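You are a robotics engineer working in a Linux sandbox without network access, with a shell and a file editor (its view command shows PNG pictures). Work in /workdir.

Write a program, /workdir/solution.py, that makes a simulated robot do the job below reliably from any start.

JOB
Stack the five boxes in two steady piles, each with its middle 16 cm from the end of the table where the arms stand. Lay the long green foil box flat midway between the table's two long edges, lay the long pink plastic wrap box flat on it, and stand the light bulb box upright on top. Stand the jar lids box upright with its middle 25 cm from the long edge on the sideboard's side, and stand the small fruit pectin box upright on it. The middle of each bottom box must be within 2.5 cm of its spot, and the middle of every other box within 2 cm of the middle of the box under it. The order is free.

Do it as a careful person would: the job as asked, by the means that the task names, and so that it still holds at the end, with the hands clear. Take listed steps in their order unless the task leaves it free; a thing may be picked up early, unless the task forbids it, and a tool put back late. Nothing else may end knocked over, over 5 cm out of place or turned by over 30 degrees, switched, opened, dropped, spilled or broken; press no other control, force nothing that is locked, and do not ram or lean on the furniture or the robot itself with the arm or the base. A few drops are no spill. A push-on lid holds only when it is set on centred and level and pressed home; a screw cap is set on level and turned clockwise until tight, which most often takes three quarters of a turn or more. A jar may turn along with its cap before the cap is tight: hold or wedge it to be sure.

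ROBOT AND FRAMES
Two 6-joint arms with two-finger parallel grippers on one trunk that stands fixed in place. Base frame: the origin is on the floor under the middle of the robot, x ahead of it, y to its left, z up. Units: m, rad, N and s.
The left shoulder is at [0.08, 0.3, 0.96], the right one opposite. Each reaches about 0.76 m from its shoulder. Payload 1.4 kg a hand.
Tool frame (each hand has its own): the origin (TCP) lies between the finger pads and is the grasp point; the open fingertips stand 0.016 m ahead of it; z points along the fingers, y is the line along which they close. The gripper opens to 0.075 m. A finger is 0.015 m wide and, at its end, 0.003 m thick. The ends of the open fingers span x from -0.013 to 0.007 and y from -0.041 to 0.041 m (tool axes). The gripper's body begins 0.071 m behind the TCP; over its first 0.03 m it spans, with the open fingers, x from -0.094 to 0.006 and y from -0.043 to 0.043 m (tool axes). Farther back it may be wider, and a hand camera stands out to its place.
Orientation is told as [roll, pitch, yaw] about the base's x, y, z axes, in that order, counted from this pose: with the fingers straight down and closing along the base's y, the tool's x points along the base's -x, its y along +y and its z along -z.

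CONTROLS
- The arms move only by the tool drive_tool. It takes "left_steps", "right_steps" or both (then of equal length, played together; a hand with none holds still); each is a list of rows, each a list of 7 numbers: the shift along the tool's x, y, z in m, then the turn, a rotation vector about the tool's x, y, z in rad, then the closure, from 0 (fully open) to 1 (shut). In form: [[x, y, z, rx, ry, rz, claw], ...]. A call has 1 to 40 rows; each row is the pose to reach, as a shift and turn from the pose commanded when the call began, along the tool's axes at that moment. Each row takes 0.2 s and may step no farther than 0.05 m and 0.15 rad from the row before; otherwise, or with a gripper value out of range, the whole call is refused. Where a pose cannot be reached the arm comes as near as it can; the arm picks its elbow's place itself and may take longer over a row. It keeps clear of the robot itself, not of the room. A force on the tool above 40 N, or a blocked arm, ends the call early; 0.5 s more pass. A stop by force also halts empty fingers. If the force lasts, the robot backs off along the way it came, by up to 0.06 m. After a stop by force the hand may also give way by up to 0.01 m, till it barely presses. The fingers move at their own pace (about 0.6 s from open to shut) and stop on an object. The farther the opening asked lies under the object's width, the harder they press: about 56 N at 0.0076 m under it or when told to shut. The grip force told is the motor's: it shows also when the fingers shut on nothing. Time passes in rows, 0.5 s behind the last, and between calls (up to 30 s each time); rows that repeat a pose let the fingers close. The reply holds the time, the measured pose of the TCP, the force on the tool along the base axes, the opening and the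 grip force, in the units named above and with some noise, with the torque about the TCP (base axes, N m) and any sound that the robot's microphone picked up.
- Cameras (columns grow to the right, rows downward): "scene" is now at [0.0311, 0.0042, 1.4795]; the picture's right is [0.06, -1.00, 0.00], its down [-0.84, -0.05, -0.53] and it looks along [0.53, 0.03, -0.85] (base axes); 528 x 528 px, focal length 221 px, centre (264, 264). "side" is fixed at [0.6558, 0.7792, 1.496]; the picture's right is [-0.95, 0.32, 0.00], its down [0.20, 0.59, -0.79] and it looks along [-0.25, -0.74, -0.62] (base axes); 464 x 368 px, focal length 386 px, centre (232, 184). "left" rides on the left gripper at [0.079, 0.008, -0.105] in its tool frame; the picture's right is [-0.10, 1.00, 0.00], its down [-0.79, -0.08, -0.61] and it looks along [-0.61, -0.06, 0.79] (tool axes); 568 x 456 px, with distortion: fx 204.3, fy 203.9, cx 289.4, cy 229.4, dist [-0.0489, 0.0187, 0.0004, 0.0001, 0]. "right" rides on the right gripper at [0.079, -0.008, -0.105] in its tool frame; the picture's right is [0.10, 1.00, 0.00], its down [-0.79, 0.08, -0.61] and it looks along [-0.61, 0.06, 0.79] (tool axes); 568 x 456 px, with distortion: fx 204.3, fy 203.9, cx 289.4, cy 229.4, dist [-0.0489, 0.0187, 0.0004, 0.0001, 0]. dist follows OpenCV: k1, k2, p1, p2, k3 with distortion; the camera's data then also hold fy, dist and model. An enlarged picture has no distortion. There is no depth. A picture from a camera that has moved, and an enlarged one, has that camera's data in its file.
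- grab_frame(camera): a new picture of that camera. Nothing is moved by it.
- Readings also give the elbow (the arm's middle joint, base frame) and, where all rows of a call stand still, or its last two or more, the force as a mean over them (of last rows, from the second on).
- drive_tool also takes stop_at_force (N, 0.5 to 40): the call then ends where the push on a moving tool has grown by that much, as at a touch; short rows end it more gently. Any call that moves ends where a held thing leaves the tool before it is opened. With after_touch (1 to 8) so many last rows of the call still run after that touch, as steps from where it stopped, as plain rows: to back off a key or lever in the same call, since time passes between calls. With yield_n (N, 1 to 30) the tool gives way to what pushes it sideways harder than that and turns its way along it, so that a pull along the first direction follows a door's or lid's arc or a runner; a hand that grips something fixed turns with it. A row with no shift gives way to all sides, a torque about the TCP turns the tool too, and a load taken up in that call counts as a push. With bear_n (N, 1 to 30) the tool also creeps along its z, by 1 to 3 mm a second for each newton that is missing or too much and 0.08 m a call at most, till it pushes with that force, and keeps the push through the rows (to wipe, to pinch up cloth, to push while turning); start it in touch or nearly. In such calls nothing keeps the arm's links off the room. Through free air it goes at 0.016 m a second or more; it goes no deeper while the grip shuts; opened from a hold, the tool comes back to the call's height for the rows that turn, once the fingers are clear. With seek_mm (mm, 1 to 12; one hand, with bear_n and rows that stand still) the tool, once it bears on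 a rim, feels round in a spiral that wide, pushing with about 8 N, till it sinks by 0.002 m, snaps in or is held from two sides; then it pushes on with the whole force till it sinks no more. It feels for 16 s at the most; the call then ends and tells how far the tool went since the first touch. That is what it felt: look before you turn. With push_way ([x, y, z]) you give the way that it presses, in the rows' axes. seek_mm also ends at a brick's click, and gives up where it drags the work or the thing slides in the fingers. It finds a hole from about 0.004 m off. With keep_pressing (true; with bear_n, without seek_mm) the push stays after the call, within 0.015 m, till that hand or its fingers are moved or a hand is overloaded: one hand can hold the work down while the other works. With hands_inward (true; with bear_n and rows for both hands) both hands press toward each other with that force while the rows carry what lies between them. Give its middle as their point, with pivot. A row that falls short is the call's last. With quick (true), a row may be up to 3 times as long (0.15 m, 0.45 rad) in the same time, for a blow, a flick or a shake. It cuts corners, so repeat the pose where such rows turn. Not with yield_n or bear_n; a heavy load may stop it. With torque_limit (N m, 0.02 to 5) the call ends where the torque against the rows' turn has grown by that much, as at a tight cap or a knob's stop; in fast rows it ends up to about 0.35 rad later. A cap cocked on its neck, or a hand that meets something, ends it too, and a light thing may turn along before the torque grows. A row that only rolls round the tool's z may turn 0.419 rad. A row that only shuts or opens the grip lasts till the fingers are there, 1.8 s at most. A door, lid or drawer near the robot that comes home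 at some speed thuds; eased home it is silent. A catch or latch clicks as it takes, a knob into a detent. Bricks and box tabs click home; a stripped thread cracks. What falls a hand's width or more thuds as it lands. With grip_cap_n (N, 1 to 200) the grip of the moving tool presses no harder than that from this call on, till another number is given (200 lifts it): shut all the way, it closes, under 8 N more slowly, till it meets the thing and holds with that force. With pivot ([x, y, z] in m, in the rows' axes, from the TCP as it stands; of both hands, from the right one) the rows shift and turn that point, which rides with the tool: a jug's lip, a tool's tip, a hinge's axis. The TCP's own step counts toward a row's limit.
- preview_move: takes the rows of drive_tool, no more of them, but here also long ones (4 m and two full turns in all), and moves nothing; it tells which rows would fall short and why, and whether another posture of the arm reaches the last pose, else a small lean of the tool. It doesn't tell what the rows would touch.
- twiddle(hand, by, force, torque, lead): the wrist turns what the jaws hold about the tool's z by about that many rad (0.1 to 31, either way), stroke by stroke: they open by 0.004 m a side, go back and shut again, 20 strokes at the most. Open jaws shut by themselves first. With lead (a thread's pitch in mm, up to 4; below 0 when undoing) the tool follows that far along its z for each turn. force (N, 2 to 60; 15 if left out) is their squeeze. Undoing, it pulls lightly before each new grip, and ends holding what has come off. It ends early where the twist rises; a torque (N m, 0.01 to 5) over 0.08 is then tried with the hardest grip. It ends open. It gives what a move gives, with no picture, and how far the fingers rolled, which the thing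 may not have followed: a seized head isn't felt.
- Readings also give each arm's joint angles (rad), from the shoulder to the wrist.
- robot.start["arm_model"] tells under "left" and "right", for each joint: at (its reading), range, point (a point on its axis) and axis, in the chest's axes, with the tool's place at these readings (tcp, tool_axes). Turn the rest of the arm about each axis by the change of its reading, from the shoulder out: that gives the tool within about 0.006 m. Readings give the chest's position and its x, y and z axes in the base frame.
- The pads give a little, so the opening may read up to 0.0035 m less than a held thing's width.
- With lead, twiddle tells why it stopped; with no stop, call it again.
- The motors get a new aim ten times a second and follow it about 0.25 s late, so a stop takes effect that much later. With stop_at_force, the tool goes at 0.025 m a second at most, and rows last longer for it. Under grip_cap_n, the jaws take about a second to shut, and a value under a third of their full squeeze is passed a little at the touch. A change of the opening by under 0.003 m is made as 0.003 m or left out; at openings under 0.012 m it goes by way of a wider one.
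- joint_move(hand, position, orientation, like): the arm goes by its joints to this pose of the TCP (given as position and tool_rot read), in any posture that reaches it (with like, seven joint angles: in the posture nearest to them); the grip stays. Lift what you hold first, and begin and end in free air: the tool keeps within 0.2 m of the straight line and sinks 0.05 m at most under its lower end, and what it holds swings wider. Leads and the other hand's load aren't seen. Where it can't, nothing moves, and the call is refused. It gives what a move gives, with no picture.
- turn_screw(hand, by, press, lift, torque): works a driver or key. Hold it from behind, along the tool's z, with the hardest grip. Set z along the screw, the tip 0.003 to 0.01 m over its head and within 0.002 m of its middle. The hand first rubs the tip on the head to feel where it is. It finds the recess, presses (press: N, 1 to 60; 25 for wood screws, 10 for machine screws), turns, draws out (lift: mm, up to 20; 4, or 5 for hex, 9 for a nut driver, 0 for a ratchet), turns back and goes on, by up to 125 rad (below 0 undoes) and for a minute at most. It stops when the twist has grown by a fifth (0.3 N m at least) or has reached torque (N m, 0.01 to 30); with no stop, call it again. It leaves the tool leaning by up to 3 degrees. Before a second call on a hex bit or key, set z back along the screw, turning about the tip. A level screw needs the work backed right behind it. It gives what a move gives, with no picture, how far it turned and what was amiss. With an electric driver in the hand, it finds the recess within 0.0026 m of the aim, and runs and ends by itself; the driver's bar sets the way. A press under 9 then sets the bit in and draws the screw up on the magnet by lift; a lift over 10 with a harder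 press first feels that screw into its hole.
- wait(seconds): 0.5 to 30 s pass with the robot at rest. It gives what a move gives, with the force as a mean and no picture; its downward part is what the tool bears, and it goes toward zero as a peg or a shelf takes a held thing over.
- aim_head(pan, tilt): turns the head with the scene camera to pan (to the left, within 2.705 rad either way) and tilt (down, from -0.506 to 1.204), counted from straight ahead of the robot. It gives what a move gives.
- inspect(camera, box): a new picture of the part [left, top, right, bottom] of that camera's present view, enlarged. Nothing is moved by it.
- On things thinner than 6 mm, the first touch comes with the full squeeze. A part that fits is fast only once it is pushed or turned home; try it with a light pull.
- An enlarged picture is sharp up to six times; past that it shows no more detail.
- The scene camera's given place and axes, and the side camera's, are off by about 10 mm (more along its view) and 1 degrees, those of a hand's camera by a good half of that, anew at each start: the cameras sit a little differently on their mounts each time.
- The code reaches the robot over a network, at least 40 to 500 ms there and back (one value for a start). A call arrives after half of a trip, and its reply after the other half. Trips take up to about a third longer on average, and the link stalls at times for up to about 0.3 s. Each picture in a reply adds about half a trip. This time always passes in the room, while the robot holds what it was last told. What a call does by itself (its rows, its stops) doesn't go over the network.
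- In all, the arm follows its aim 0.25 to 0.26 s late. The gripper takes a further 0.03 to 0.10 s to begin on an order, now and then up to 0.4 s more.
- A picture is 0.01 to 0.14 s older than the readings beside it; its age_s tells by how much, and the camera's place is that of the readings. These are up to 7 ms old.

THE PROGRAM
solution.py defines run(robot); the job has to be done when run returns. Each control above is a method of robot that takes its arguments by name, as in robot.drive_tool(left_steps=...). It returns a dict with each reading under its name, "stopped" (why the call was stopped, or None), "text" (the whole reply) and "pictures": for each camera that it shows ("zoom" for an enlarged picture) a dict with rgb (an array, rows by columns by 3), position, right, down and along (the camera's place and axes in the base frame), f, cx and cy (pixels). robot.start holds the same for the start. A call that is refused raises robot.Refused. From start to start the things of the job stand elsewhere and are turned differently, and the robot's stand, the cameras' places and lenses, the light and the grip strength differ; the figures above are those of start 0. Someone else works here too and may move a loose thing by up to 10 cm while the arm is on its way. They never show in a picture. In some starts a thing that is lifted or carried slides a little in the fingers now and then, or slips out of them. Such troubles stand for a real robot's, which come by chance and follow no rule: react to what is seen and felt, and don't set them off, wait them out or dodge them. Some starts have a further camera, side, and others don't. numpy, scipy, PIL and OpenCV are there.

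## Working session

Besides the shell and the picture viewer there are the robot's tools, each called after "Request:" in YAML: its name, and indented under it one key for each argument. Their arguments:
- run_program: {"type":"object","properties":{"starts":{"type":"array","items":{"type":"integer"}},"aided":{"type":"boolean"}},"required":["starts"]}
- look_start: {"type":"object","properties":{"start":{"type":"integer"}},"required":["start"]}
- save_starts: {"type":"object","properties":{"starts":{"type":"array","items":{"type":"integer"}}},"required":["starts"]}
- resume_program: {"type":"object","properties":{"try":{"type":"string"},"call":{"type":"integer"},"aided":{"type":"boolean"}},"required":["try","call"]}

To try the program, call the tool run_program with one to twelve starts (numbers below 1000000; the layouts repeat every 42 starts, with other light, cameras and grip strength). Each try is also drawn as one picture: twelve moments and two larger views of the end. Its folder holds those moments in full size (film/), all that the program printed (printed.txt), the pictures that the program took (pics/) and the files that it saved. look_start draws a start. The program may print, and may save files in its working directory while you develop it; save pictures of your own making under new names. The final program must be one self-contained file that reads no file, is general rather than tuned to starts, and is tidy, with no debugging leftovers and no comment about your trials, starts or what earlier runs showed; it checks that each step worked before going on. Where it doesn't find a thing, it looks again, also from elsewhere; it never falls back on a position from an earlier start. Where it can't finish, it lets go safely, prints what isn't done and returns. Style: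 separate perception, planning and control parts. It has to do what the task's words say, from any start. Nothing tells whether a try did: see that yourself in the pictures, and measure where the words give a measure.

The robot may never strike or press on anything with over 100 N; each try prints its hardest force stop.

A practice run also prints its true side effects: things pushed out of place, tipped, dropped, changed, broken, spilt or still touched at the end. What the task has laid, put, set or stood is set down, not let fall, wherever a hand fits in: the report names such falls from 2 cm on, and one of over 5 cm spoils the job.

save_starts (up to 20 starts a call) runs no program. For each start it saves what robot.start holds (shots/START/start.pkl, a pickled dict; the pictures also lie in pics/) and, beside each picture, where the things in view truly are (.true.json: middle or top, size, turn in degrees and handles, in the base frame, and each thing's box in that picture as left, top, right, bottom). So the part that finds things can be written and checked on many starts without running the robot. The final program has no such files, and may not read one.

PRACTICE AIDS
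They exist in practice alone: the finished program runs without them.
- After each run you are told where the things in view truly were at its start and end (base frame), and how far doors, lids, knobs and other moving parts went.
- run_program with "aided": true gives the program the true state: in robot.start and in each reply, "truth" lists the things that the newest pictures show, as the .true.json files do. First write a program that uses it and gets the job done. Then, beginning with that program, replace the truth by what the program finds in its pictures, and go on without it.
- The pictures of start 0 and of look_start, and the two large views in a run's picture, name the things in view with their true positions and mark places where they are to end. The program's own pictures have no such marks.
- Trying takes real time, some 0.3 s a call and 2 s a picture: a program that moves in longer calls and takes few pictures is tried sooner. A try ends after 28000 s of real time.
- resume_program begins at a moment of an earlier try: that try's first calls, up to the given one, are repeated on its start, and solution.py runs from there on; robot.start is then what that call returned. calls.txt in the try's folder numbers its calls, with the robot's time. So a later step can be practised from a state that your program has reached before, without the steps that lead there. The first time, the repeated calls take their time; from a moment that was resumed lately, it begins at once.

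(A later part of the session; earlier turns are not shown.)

View /workdir/v/m.png

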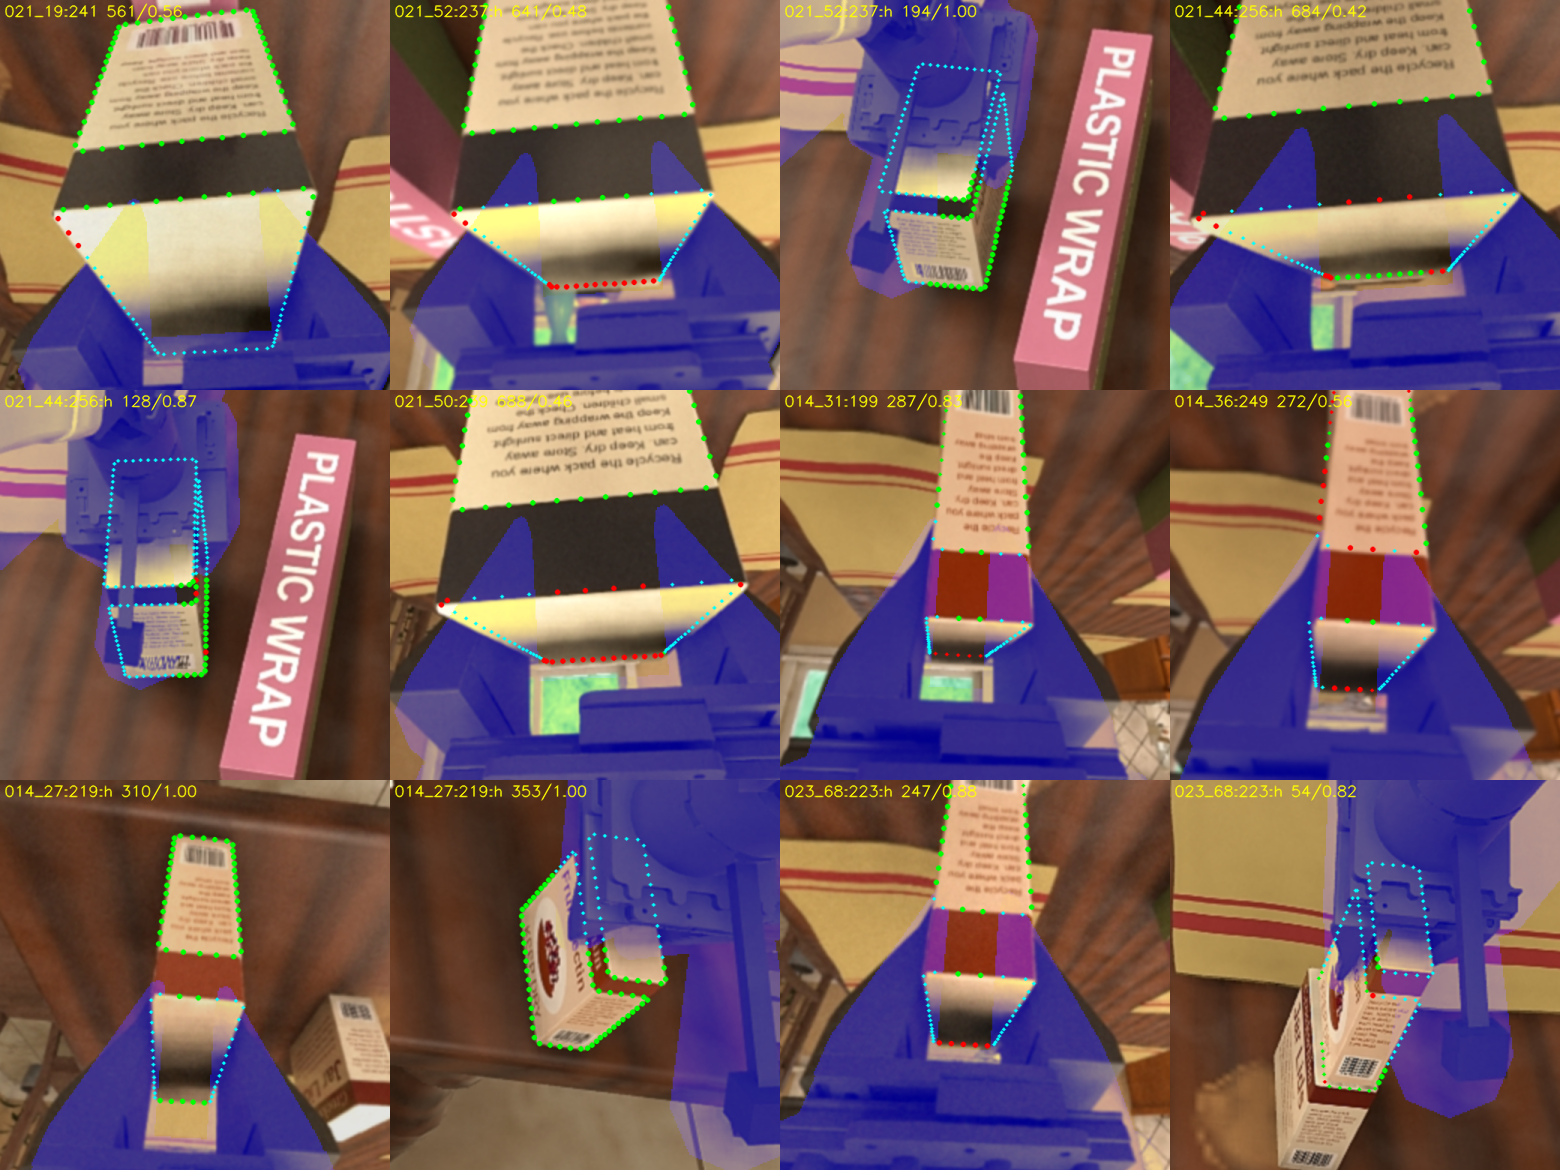

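```bash
cd /workdir; wc -l src/*.py; cat src/a_geometry.py src/b_outline.py
```

```text
   276 src/a_geometry.py
   319 src/b_outline.py
   187 src/c_belief.py
   334 src/d_eyes.py
   522 src/e_plan.py
   446 src/f_control.py
  2084 total
"""Stack five boxes in two piles at the near end of a dining table.

Geometry    poses, the arms' kinematics and the shape of the robot
Perception  box, table and finger outlines in pictures, fused in one Kalman filter
Planning    which box goes where next, by which grasp and along which way
Control     arm motion, the checked steps of a transfer, and the job's loop
"""
from contextlib import suppress
from dataclasses import dataclass, replace
from functools import cache

import cv2
import numpy as np
from scipy.linalg import block_diag
from scipy.spatial.transform import Rotation

# Length, thickness and height of each thing as it is to stand, in m.
SIZES = {
    'foil': (0.31, 0.05, 0.05),
    'wrap': (0.31, 0.05, 0.05),
    'bulbs': (0.12, 0.062, 0.115),
    'lids': (0.09, 0.035, 0.09),
    'pectin': (0.08, 0.028, 0.10),
    'table': (1.70, 0.96, 0.025),
}
HALF = {name: np.array(size) / 2 for name, size in SIZES.items()}
MASS = {'foil': 0.24, 'wrap': 0.23, 'bulbs': 0.11, 'lids': 0.11, 'pectin': 0.08}
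TABLE_HEIGHT = 0.76

# The job: the boxes in the order of work, each with what it is to rest on.
SUPPORT = {'foil': 'table', 'wrap': 'foil', 'lids': 'table', 'pectin': 'lids', 'bulbs': 'wrap'}
BOXES = tuple(SUPPORT)
FROM_END = 0.16
FROM_RIGHT_EDGE = {'foil': HALF['table'][1], 'lids': 0.25}

SIDES = ('left', 'right')
FULL_OPENING = 0.075


# ======================================================================================
# Geometry. Poses are 4 x 4 matrices, twists are (shift, turn); both may come in stacks.
# ======================================================================================

UP = np.array([0.0, 0.0, 1.0])
TOOL_DOWN = np.diag([-1.0, 1.0, -1.0])


def norm(v):
    return np.linalg.norm(v, axis=-1)


def unit(v):
    return v / np.maximum(norm(v), 1e-12)[..., None]


def wrap_angle(angle):
    return (angle + np.pi) % (2 * np.pi) - np.pi


def grid(*axes):
    """All combinations of the given values, one array for each argument."""
    return [a.ravel() for a in np.meshgrid(*axes, indexing='ij')]


def rot(v):
    v = np.array(v, float)
    return Rotation.from_rotvec(v.reshape(-1, 3)).as_matrix().reshape(v.shape[:-1] + (3, 3))


def turn(axis, angle):
    """Rotation about coordinate axis 0, 1 or 2."""
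    return rot(np.asarray(angle)[..., None] * np.eye(3)[axis])


def rotvec(R):
    return Rotation.from_matrix(R.reshape(-1, 3, 3)).as_rotvec().reshape(R.shape[:-2] + (3,))


def orthonormal(R):
    u, _, vt = np.linalg.svd(R)
    return u @ vt


def pose(R=np.eye(3), p=(0.0, 0.0, 0.0)):
    T = np.zeros(np.broadcast_shapes(np.shape(R)[:-2], np.shape(p)[:-1]) + (4, 4))
    T[..., :3, :3], T[..., :3, 3], T[..., 3, 3] = R, p, 1.0
    return T


def place(T):
    return T[..., :3, 3]


def axes(T):
    return T[..., :3, :3]


def times(R, v):
    return (R @ v[..., None])[..., 0]


def inv(T):
    R = np.swapaxes(axes(T), -1, -2)
    return pose(R, -times(R, place(T)))


def apply(T, points):
    return points @ np.swapaxes(axes(T), -1, -2) + place(T)[..., None, :]


def shifted(T, shift):
    return pose(axes(T), place(T) + shift)


def pivoted(point, twist):
    """The motion that turns about a point and then shifts."""
    R = rot(twist[..., 3:])
    return pose(R, point + twist[..., :3] - times(R, point))


def screw(twist):
    v, w = twist[..., :3], twist[..., 3:]
    wv = np.cross(w, v)
    return pose(rot(w), v + wv / 2 + np.cross(w, wv) / 6)


def unscrew(T):
    p, w = place(T), rotvec(axes(T))
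    wp = np.cross(w, p)
    return np.concatenate([p - wp / 2 + np.cross(w, wp) / 12, w], axis=-1)


def tool_pose(position, rpy):
    return pose(Rotation.from_euler('xyz', rpy).as_matrix() @ TOOL_DOWN, position)


def tool_rpy(T):
    return Rotation.from_matrix(axes(T) @ TOOL_DOWN).as_euler('xyz')


def box_distance(points, T, half):
    """Signed distance of points from a box."""
    d = np.abs((points - place(T)) @ axes(T)) - half
    return norm(np.maximum(d, 0)) + np.minimum(d.max(axis=-1), 0)


def resting_frame(name, T):
    """A box's axes, renamed so that z points up and y across it, and its half sizes in them."""
    R = axes(T)
    up = np.abs(R[2]).argmax()
    across = min((a for a in range(3) if a != up), key=lambda a: HALF[name][a])
    y, z = np.eye(3)[across], np.eye(3)[up] * np.sign(R[2, up])
    renaming = np.stack([np.cross(y, z), y, z], axis=1)
    return pose(renaming), np.abs(HALF[name] @ renaming)


def levelled(name, T, floor):
    """The pose in which a box comes to rest on a level surface."""
    frame, half = resting_frame(name, T)
    x = (T @ frame)[:3, 0]
    return pose(turn(2, np.arctan2(x[1], x[0])), [*place(T)[:2], floor + half[2]]) @ inv(frame)


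def top_of(name, T):
    return place(T)[2] + resting_frame(name, T)[1][2]


def bottom_of(name, T):
    return place(T)[2] - resting_frame(name, T)[1][2]


def lowest_point(name, T):
    return T[..., 2, 3] - np.abs(T[..., 2, :3]) @ HALF[name]


class Kinematics:
    """One arm: a swivel, three parallel hinges and a wrist with two axes."""

    LINK_MASSES = (1.3, 1.0, 0.8, 0.7)

    def __init__(self, model, chest):
        self.joints = [i for i, axis in enumerate(model['axis']) if norm(np.array(axis)) > 0.5]
        self.at, self.range, points, directions = (
            np.array(model[key], float)[self.joints] for key in ('at', 'range', 'point', 'axis'))
        self.points = P = apply(chest, points)
        self.directions = A = unit(directions @ axes(chest).T)
        self.tool = chest @ pose(orthonormal(np.array(model['tool_axes']).T), model['tcp'])
        wrist = P[4] + A[4] * ((P[5] - P[4]) @ A[4])
        self.wrist = apply(inv(self.tool), wrist[None])[0]
        self.base = np.array([P[0, 0], P[0, 1], P[1, 2]])
        self.offset = (P[1] - self.base) @ np.cross(A[1], UP)
        self.upper, self.fore, self.neck = norm(np.array([P[2] - P[1], P[3] - P[2], wrist - P[3]]))
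        self.sign = np.sign([A[0] @ UP, 1, 1, 1, A[4] @ np.cross(A[1], wrist - P[3]),
                             A[5] @ self.tool[:3, 2]])
        self.zero = self.at - self.sign * self._angles(self.tool)[0]

    def _angles(self, T):
        z = T[..., :3, 2]
        wrist = place(T) + axes(T) @ self.wrist - self.base
        out = unit(wrist * [1, 1, 0])
        side = np.cross(UP, out)
        across = np.sum(z * side, axis=-1)
        neck = unit(z - across[..., None] * side)
        hinge = np.cross(side, neck)
        reach = wrist - self.neck * neck - self.offset * out
        d, a, b = norm(reach), self.upper, self.fore
        shoulder = (-np.arctan2(reach[..., 2], np.sum(reach * out, axis=-1))
                    - np.arccos(np.clip((a * a + d * d - b * b) / (2 * a * d), -1, 1)))
        elbow = np.arccos(np.clip((d * d - a * a - b * b) / (2 * a * b), -1, 1))
        pitch = np.arctan2(-neck[..., 2], np.sum(neck * out, axis=-1))
        roll = np.arctan2(-np.sum(hinge * T[..., :3, 1], axis=-1), np.sum(hinge * T[..., :3, 0], axis=-1))
        angles = [np.arctan2(out[..., 1], out[..., 0]), shoulder, elbow,
                  wrap_angle(pitch - shoulder - elbow), -np.arcsin(np.clip(across, -1, 1)), roll]
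        return np.stack(angles, axis=-1), a + b - d

    def inverse(self, T):
        """Joint angles for tool poses, and the length of arm to spare."""
        angles, spare = self._angles(T)
        return self.zero + self.sign * angles, spare

    def spare(self, q):
        a, b = self.upper, self.fore
        elbow = (q[..., 2] - self.zero[2]) * self.sign[2]
        return np.sign(elbow) * (a + b - np.sqrt(a * a + b * b + 2 * a * b * np.cos(elbow)))

    def room(self, q):
        """How far the joints are from their stops."""
        return np.minimum(q - self.range[:, 0], self.range[:, 1] - q).min(axis=-1)

    def chain(self, q):
        """A point on each joint's axis, the axes, and the tool's pose."""
        T, points, directions = np.eye(4), [], []
        for j, (p, a) in enumerate(zip(self.points, self.directions)):
            R = rot(a * (q[..., j, None] - self.at[j]))
            T = T @ pose(R, p - R @ p)
            points.append(axes(T) @ p + place(T))
            directions.append(axes(T) @ a)
        return np.stack(points, axis=-2), np.stack(directions, axis=-2), T @ self.tool

    def forward(self, q):
        return self.chain(q)[2]

    def torques(self, q, load=0.0, load_centre=np.zeros(3)):
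        """What the weight of the arm, and of a load that rides with the tool, does to each joint."""
        P, A, T = self.chain(q)
        wrist = place(T) + axes(T) @ self.wrist
        centres = [(P[..., 1, :] + P[..., 2, :]) / 2, (P[..., 2, :] + P[..., 3, :]) / 2,
                   0.3 * P[..., 3, :] + 0.7 * wrist, 0.6 * wrist + 0.4 * place(T), place(T) + axes(T) @ load_centre]
        total = 0.0
        for centre, mass, last in zip(centres, self.LINK_MASSES + (load,), (1, 2, 3, 4, 5)):
            moment = np.sum(np.cross(centre[..., None, :] - P, -9.81 * mass * UP) * A, axis=-1)
            total = total + moment * (np.arange(6) <= last)
        return total


# Cuts through a finger: z, thickness, and x of the edge away from the camera.
FINGER_CUTS = ((0.015, 0.003, -0.008), (0.005, 0.004, -0.014), (-0.005, 0.005, -0.021),
               (-0.015, 0.007, -0.029), (-0.026, 0.011, -0.041), (-0.037, 0.016, -0.053),
               (-0.049, 0.021, -0.072), (-0.061, 0.026, -0.093))


def gripper_parts(opening):
    """Both fingers, the body and the camera, each as balls (x, y, z, radius) in the tool frame."""
    fingers = [[(x, side * (opening + t) / 2, z, t / 2) for z, t, back in FINGER_CUTS
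                for x in np.linspace(0.006 - t / 2, back + t / 2, 3)] for side in (1, -1)]
    body = [(x, y, -0.083, 0.013) for x in (-0.006, -0.031, -0.057, -0.082) for y in (-0.03, 0, 0.03)]
    body += [(-0.044, 0, -0.11, 0.034), (-0.044, 0, -0.166, 0.055)]
    camera = [(x, 0, -0.118, 0.01) for x in (0, 0.02, 0.04, 0.06)] + [(0.087, 0, -0.115, 0.022)]
    return [np.array(part) for part in (*fingers, body, camera)]


def link_balls(points):
    """Balls along the upper arm and the forearm, from the points on the joints' axes."""
    share = np.linspace(0, 1, 6)[:, None]
    links = [points[..., j, None, :] * (1 - share) + points[..., j + 1, None, :] * share for j in (1, 2)]
    return links, np.full(len(share), 0.05)


# ======================================================================================
# Perception
# ======================================================================================

GREEN, PINK, CREAM, WOOD, GREY, CLOTH = range(6)
PAINT = {'foil': GREEN, 'wrap': PINK, 'bulbs': CREAM, 'lids': CREAM, 'pectin': CREAM, 'table': WOOD}
BAND = 0.19     # share of a cream box's height that its dark band takes, at the top
SHADE = 75      # brightness under which an edge may well not show


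def paints(rgb):
    """How well each pixel fits each paint, from 0 to 1."""
    def above(value, width):
        return np.clip(0.5 + value / (2 * width), 0, 1)

    c = np.log(cv2.GaussianBlur(rgb, (0, 0), 0.7) + 6)
    red, blue, light = c[..., 0] - c[..., 1], c[..., 2] - c[..., 1], c[..., 1]
    shade = above(4.5 - light, 0.25)
    green = (above(0.055 + 0.13 * shade * above(-0.6 - blue, 0.1) - red, 0.04)
             * above(-0.2 - blue, 0.1) * above(light - 3.4, 0.2))
    pink = np.maximum(above(red - 0.12, 0.06) * above(blue - 0.02 + 0.2 * above(red - 0.5, 0.15), 0.04),
                      above(red - 0.42, 0.05) * above(blue + 0.75 * red - 0.14, 0.04) * above(0.85 - red, 0.1))
    cream = (above(0.29 + 0.1 * (1 - shade) - red, 0.05) * above(red + 0.07, 0.04) * above(blue + 0.47, 0.06)
             * above(light - 4.55, 0.15) * (1 - pink))
    wood = above(red - 0.15, 0.05) * above(red + blue + 0.08, 0.05) * above(4.9 - light, 0.2) * (1 - pink)
    grey = above(4.55 - light, 0.2) * above(0.3 - red, 0.1)
    cloth = above(red - 0.06, 0.04) * above(-0.25 - red - blue, 0.05) * above(light - 4.2, 0.15)
    return np.dstack([green, pink * above(light - 3.3, 0.2), cream, wood, grey, cloth])


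def sample(image, pixels):
    """Interpolated values of an image of up to four channels."""
    flat = pixels.reshape(len(pixels), -1, 2).astype(np.float32)
    values = cv2.remap(image, flat[..., 0], flat[..., 1], cv2.INTER_LINEAR)
    return values.reshape(pixels.shape[:-1] + image.shape[2:])


def camera_pose(picture):
    return pose(orthonormal(np.array([picture[k] for k in ('right', 'down', 'along')]).T), picture['position'])


def white_balance(camera, picture):
    """Gains that undo a camera's colour cast, from the robot's own grey in its picture: shelf or wrist."""
    view = View(picture)
    if camera == 'scene':
        shelf = np.stack(grid(np.linspace(0.02, 0.12, 10), np.linspace(-0.18, 0.18, 30), (0.89,)), axis=1)
        pixels, usual = view.pixels(apply(inv(camera_pose(picture)), shelf)), (80.5, 73.0, 65.5)
    else:
        pixels, usual = view.centre + np.stack(grid(range(-25, 26, 2), range(160, 211, 2)), axis=1), (55.0, 46.5, 39.5)
    gains = usual / np.maximum(np.median(view.lookup(view.rgb, pixels), axis=0), 1)
    return np.clip(gains / gains[1], 0.6, 1.6) * np.clip(gains[1] ** 0.5, 0.75, 1.35)


class View:
    """A picture without distortion or colour cast, its paints, and a mask of the pixels that count."""

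    def __init__(self, picture, gains=np.ones(3)):
        self.f = picture['f']
        self.centre = np.array([picture['cx'], picture['cy']]) - 0.5
        rgb = np.minimum(picture['rgb'] * gains, 255 * gains.min()).astype(np.float32)
        self.valid = np.ones(rgb.shape[:2], np.float32)
        if 'dist' in picture:
            lens, pinhole = (np.array([[self.f, 0, self.centre[0]], [0, fy, self.centre[1]], [0, 0, 1]])
                             for fy in (picture['fy'], self.f))
            rgb, self.valid = (cv2.undistort(image, lens, np.array(picture['dist'], float), None, pinhole)
                               for image in (rgb, self.valid))
        self.rgb = cv2.GaussianBlur(rgb, (0, 0), 0.6)
        self.paints, self.pairs = paints(rgb), {}

    def pixels(self, points):
        return points[..., :2] / np.maximum(points[..., 2:], 1e-3) * self.f + self.centre

    def lookup(self, image, pixels):
        height, width = self.valid.shape
        return image[np.clip(pixels[..., 1] + 0.5, 0, height - 1).astype(int),
                     np.clip(pixels[..., 0] + 0.5, 0, width - 1).astype(int)]

    def cover(self, centres, radii):
        """Take the convex hull of some balls out of the pixels that count."""
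        ring = turn(2, np.arange(8) * np.pi / 4)[:, :, 0]
        points = (centres[:, None] + radii[:, None, None] * ring).reshape(-1, 3)
        points = points[points[:, 2] > 0.01]
        if len(points):
            hull = cv2.convexHull(np.clip(self.pixels(points), -5000, 5000).astype(np.int32))
            cv2.fillConvexPoly(self.valid, hull, 0)

    def own_and_foreign(self, paint):
        """A paint, and the paints that rule it out."""
        if paint not in self.pairs:
            foreign = self.paints[..., [other for other in (GREEN, PINK, WOOD) if other != paint]]
            self.pairs[paint] = np.dstack([self.paints[..., paint], foreign.max(axis=2)])
        return self.pairs[paint]

    def blurred(self, paint, sigma):
        def blur(image):
            return cv2.GaussianBlur(image, (0, 0), sigma, borderType=cv2.BORDER_CONSTANT)
        return blur(self.paints[..., paint] * self.valid) / (blur(self.valid) + 1e-3)

    def slopes(self, paint, sigma):
        down, right = np.gradient(self.blurred(paint, sigma))
        slopes = np.dstack([right, down]) * (2.5 * sigma * self.valid[..., None])
        slopes[[0, -1]] = slopes[:, [0, -1]] = 0
        return slopes


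class Outline:
    """Short pieces of the borders of a thing's painted faces, in the thing's frame."""

    def __init__(self, borders, paint, spacing):
        """A border: its ends, its face's normal and width, the way out of that face,
        and whether the next face has the same paint."""
        pieces = []
        for start, end, face, width, out, joined in borders:
            count = int(np.ceil(norm(end - start) / spacing))
            along = (end - start) / count
            pieces += [(start + along * (i + 0.5), along, face, width, out, joined) for i in range(count)]
        self.point, self.along, self.face, self.width, self.out, self.joined = map(np.array, zip(*pieces))
        self.paint = paint

    @classmethod
    def of_box(cls, name):
        half = HALF[name] - (0.002 * (1 - UP) if name == 'table' else 0.0003)      # edges are rounded
        basis, banded, borders = np.eye(3), PAINT[name] == CREAM, []
        for a, side_a, b, side_b in zip(*grid(range(3), (-1, 1), range(3), (-1, 1))):
            if a == b:
                continue
            low, high = -half, half - (2 * half[2] * BAND * UP if banded and a != 2 else 0)
            start, end = low.copy(), high.copy()
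            start[a] = end[a] = side_a * half[a]
            start[b] = end[b] = high[b] if side_b > 0 else low[b]
            at_top = (a, side_a) == (2, 1) or (b, side_b) == (2, 1)
            borders.append((start, end, side_a * basis[a], high[b] - low[b], side_b * basis[b],
                            not (banded and at_top)))
        return cls(borders, PAINT[name], 0.02 if name == 'table' else 0.006)

    @classmethod
    def of_fingers(cls):
        borders = []
        for side in (1, -1):
            corners = (FINGER_RIM + [0, FULL_OPENING / 2, 0]) * [1, side, 1]
            towards_camera = unit(np.array([0.08, 0, -0.105]) - corners.mean(axis=0))
            for start, end in zip(corners, corners[1:]):
                out = side * unit(np.cross(end - start, towards_camera))
                borders.append((start, end, towards_camera, 0.02, out, False))
        return cls(borders, GREY, 0.002)


# An open finger's rim as its camera sees it, with y counted from its pad.
FINGER_RIM = np.array([(0.007, 0.0138, -0.03), (0.007, 0.0066, -0.0129), (0.007, 0.0018, 0.0142),
                       (0.0046, 0.0, 0.0166), (-0.008, 0.0, 0.0156), (-0.0363, 0.0, -0.025)])
OUTLINES = {name: Outline.of_box(name) for name in SIZES} | {'fingers': Outline.of_fingers()}


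def hidden(points, T, half):
    """Which points, given in the camera's frame, lie behind a box."""
    origin, rays = place(inv(T)), points @ axes(T)
    rays = np.where(np.abs(rays) < 1e-9, 1e-9, rays)
    a, b = (-half - origin) / rays, (half - origin) / rays
    near, far = np.minimum(a, b).max(axis=-1), np.maximum(a, b).min(axis=-1)
    return (near < far) & (near < 0.995) & (far > 0)


class Trace:
    """The pieces of an outline that a view should show; all poses are in the camera's frame."""

    def __init__(self, view, name, poses):
        outline, T = OUTLINES[name], poses[name]
        X, R = apply(T, outline.point), axes(T)
        pixels = view.pixels(X)
        along = view.pixels(X + outline.along @ R.T / 2) - view.pixels(X - outline.along @ R.T / 2)
        normal = unit(along[:, ::-1] * [1, -1])
        outward = np.sum(normal * (pixels - view.pixels(X - outline.out @ R.T * 0.002)), axis=1) / 0.002
        keep = ((np.sum(X * (outline.face @ R.T), axis=1) < 0) & (X[:, 2] > 0.04)
                & (np.abs(outward) * outline.width > 2))
        faint = np.abs(outward) * outline.width < 5      # on a face seen edge-on, or before the same paint
        for other, U in poses.items():
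            if other not in (name, 'table'):
                keep &= ~hidden(X, U, HALF[other])
                faint |= PAINT[other] == outline.paint and hidden(20 * X, U, HALF[other])
        self.paint, self.pose, self.faint = outline.paint, T, faint[keep]
        self.point, self.pixels = outline.point[keep], pixels[keep]
        self.normal, self.length = (normal * np.sign(outward)[:, None])[keep], norm(along)[keep]
        self.crease = (outline.joined & (np.sum(X * (outline.out @ R.T), axis=1) < 0))[keep]
        self.lengthwise = np.abs(unit(outline.along[keep])[:, 0]) > 0.5

    def jacobian(self, view):
        """How far each piece moves along its normal, in pixels, for a twist of the thing."""
        X = apply(self.pose, self.point)
        depthwise = -np.sum(self.normal * X[:, :2], axis=1, keepdims=True) / X[:, 2:]
        shift = (np.hstack([self.normal, depthwise]) * view.f / X[:, 2:]) @ axes(self.pose)
        return np.hstack([shift, np.cross(self.point, shift)])

    def edges(self, view, reach):
        """For each piece: the offset of the best edge near it, its strength, and how well it is in view."""
        if not len(self.point):
            return np.zeros(0), np.zeros(0), np.zeros(0)
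        steps = np.arange(-reach - 4.0, reach + 5.0)
        tangent = self.normal[:, ::-1] * [-1, 1]
        at = (self.pixels[:, None, None] + self.normal[:, None, None] * steps[:, None, None]
              + tangent[:, None, None] * np.array([[-1.5], [0], [1.5]]))
        colour = sample(view.rgb, at).mean(axis=2)
        paint, foreign = sample(view.own_and_foreign(self.paint), at).mean(axis=2).transpose(2, 0, 1)
        valid = sample(view.valid, at).min(axis=2) > 0.9
        valid = valid[:, 2:-6] & valid[:, 6:-2]
        change = norm(colour[:, 2:] - colour[:, :-2])
        before, here, after = change[:, 2:-4], change[:, 3:-3], change[:, 4:-2]
        likely = paint if self.paint == WOOD else np.maximum(paint, 0.4 * (1 - foreign))      # in shade or glare
        inside = np.maximum(likely[:, 2:-6], likely[:, 1:-7])
        outside = np.minimum(paint[:, 6:-2], paint[:, 7:-1])
        fit = inside * np.select([self.crease[:, None], self.faint[:, None]], [0.5 * outside, 0.5], 1 - 0.7 * outside)
        strength = (here / (here + 25) * fit * valid * (here >= before) * (here > after)
                    * np.exp(-0.5 * (steps[4:-4] / reach) ** 2))
        best = np.arange(len(strength)), strength.argmax(axis=1)
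        fine = (before - after)[best] / np.minimum((before - 2 * here + after)[best], -1e-6) / 2
        strength = np.where(strength[best] > 0.1, strength[best], 0)
        in_shade = (strength == 0) & (colour[:, reach + 2:reach + 7].max(axis=(1, 2)) < SHADE)
        in_view = valid[:, reach] * np.where(in_shade | self.faint, 0.25, 1)
        return steps[4:-4][best[1]] + fine * (strength > 0), strength, in_view


@dataclass
class Sighting:
    """What one picture says about one thing."""
    fitted: np.ndarray      # its likeliest pose in the camera's frame
    pose: np.ndarray        # the same by this picture alone
    cov: np.ndarray
    seen: float             # pixels of outline that should show
    share: float            # of those, the share that does

    @property
    def good(self):
        return self.seen > 40 and self.share > 0.55

    @property
    def sure(self):
        return self.seen > 150 and self.share > 0.66

    @property
    def missed(self):
        return self.seen > 100 and self.share < 0.4


def search(view, poses, spread, rng):
    """Twists that bring the outlines near their paints' borders, from coarse to fine."""
    mean, cov, weight = np.zeros(len(spread)), spread, np.linalg.inv(spread)
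    for _ in range(9):
        moved = dict(zip(poses, np.array(list(poses.values())) @ screw(mean.reshape(-1, 6))))
        traces = [Trace(view, name, moved) for name in poses]
        draws = rng.multivariate_normal(mean, cov, 500, method='eigh')
        draws[0] = mean
        twists = draws.reshape(len(draws), -1, 6)
        strays = np.concatenate([((twists[:40, k] - twists[0, k]) @ trace.jacobian(view).T).std(axis=0)
                                 [view.lookup(view.valid, trace.pixels) > 0] for k, trace in enumerate(traces)])
        if not len(strays) or np.percentile(strays, 70) < 1.5:
            break
        sigma = np.clip(0.6 * np.percentile(strays, 70), 2, 12)
        slopes = {paint: view.slopes(paint, sigma) for paint in {trace.paint for trace in traces}}
        score = -np.sum(draws @ weight * draws, axis=1) / 2
        for k, (T, trace) in enumerate(zip(poses.values(), traces)):
            rim = ~trace.crease
            found = view.lookup(slopes[trace.paint], view.pixels(apply(T @ screw(twists[:, k]), trace.point[rim])))
            score -= np.einsum('mni,ni,n->m', found, trace.normal[rim], np.sqrt(np.minimum(trace.length[rim], 9)) / 2)
        best = draws[np.argsort(-score)[:25]]
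        mean, cov = best.mean(axis=0), 0.2 * cov + 1.1 * np.cov(best.T)
    return mean


def track(view, poses, spread, rng, others=None):
    """Fit outlines to a view. spread is the joint covariance of the poses' twists."""
    z, weight = search(view, poses, spread, rng), np.linalg.inv(spread)
    for reach in (6, 4, 3, 2, 2):
        moved = dict(zip(poses, np.array(list(poses.values())) @ screw(z.reshape(-1, 6))))
        traces = [Trace(view, name, (others or {}) | moved) for name in poses]
        found = [(trace.jacobian(view), *trace.edges(view, reach)) for trace in traces]
        step = np.zeros_like(z)
        for _ in range(4):
            normals, pulls = [], []
            for trace, (J, offset, strength, _), twist in zip(traces, found, step.reshape(-1, 6)):
                trust = strength * np.minimum(trace.length / 6, 1) / (1 + ((offset - J @ twist) / (0.35 * reach)) ** 2)
                normals.append(J.T @ (J * trust[:, None]))
                pulls.append(J.T @ (offset * trust))
            step = np.linalg.solve(block_diag(*normals) + weight, np.concatenate(pulls) - weight @ z)
        z = z + step
    sightings = {}
    for name, trace, (J, offset, strength, in_view), twist, H, pull in zip(
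            poses, traces, found, step.reshape(-1, 6), normals, pulls):
        length = np.minimum(trace.length, 12) * in_view * ~trace.crease
        hit = (strength > 0) & (np.abs(offset - J @ twist) < 1.5)
        benefit = 8 + 0.02 * length.sum()
        share = min((length[part] @ hit[part] + benefit) / (length[part].sum() + benefit)
                    for part in (trace.lengthwise, ~trace.lengthwise))
        cov = np.linalg.inv(H + np.diag([1e3] * 3 + [10] * 3))
        depth = np.append(0.003 * place(trace.pose) @ axes(trace.pose), np.zeros(3))
        sightings[name] = Sighting(
            trace.pose @ screw(twist), trace.pose @ screw(twist + cov @ (pull - H @ twist)),
            4 * cov + np.outer(depth, depth) + np.diag([0.0004] * 3 + [0.003] * 3) ** 2, length.sum(), share)
    return sightings


def contrast(view, name, poses, depth=0.007):
    """For many guessed poses of a thing: how much more of its paint lies inside its outline than outside."""
    outline = OUTLINES[name]
    point, face, out, joined = (a[::3] for a in (outline.point, outline.face, outline.out, outline.joined))
    sigma = max(1.0, 0.6 * depth * view.f / np.median(place(poses)[:, 2]))
    paint = view.blurred(outline.paint, sigma)
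    own = paint - sum(view.blurred(other, sigma) for other in (GREEN, PINK) if other != outline.paint)
    scores = []
    for part in np.array_split(poses, len(poses) // 2000 + 1):
        eye = place(inv(part))
        shown = eye @ face.T > np.sum(point * face, axis=1)
        crease = joined & (eye @ out.T > np.sum(point * out, axis=1))
        inner, outer = (view.pixels(apply(part, point + way * depth * out)) for way in (-1, 1))
        shown = shown * view.lookup(view.valid, outer)
        inside, outside = view.lookup(own, inner), view.lookup(paint, outer)
        score = np.where(crease, 0.3 * inside, inside - outside)
        scores.append(np.sum(score * shown, axis=1) / (shown.sum(axis=1) + 0.15 * len(point)))
    return np.concatenate(scores)
```

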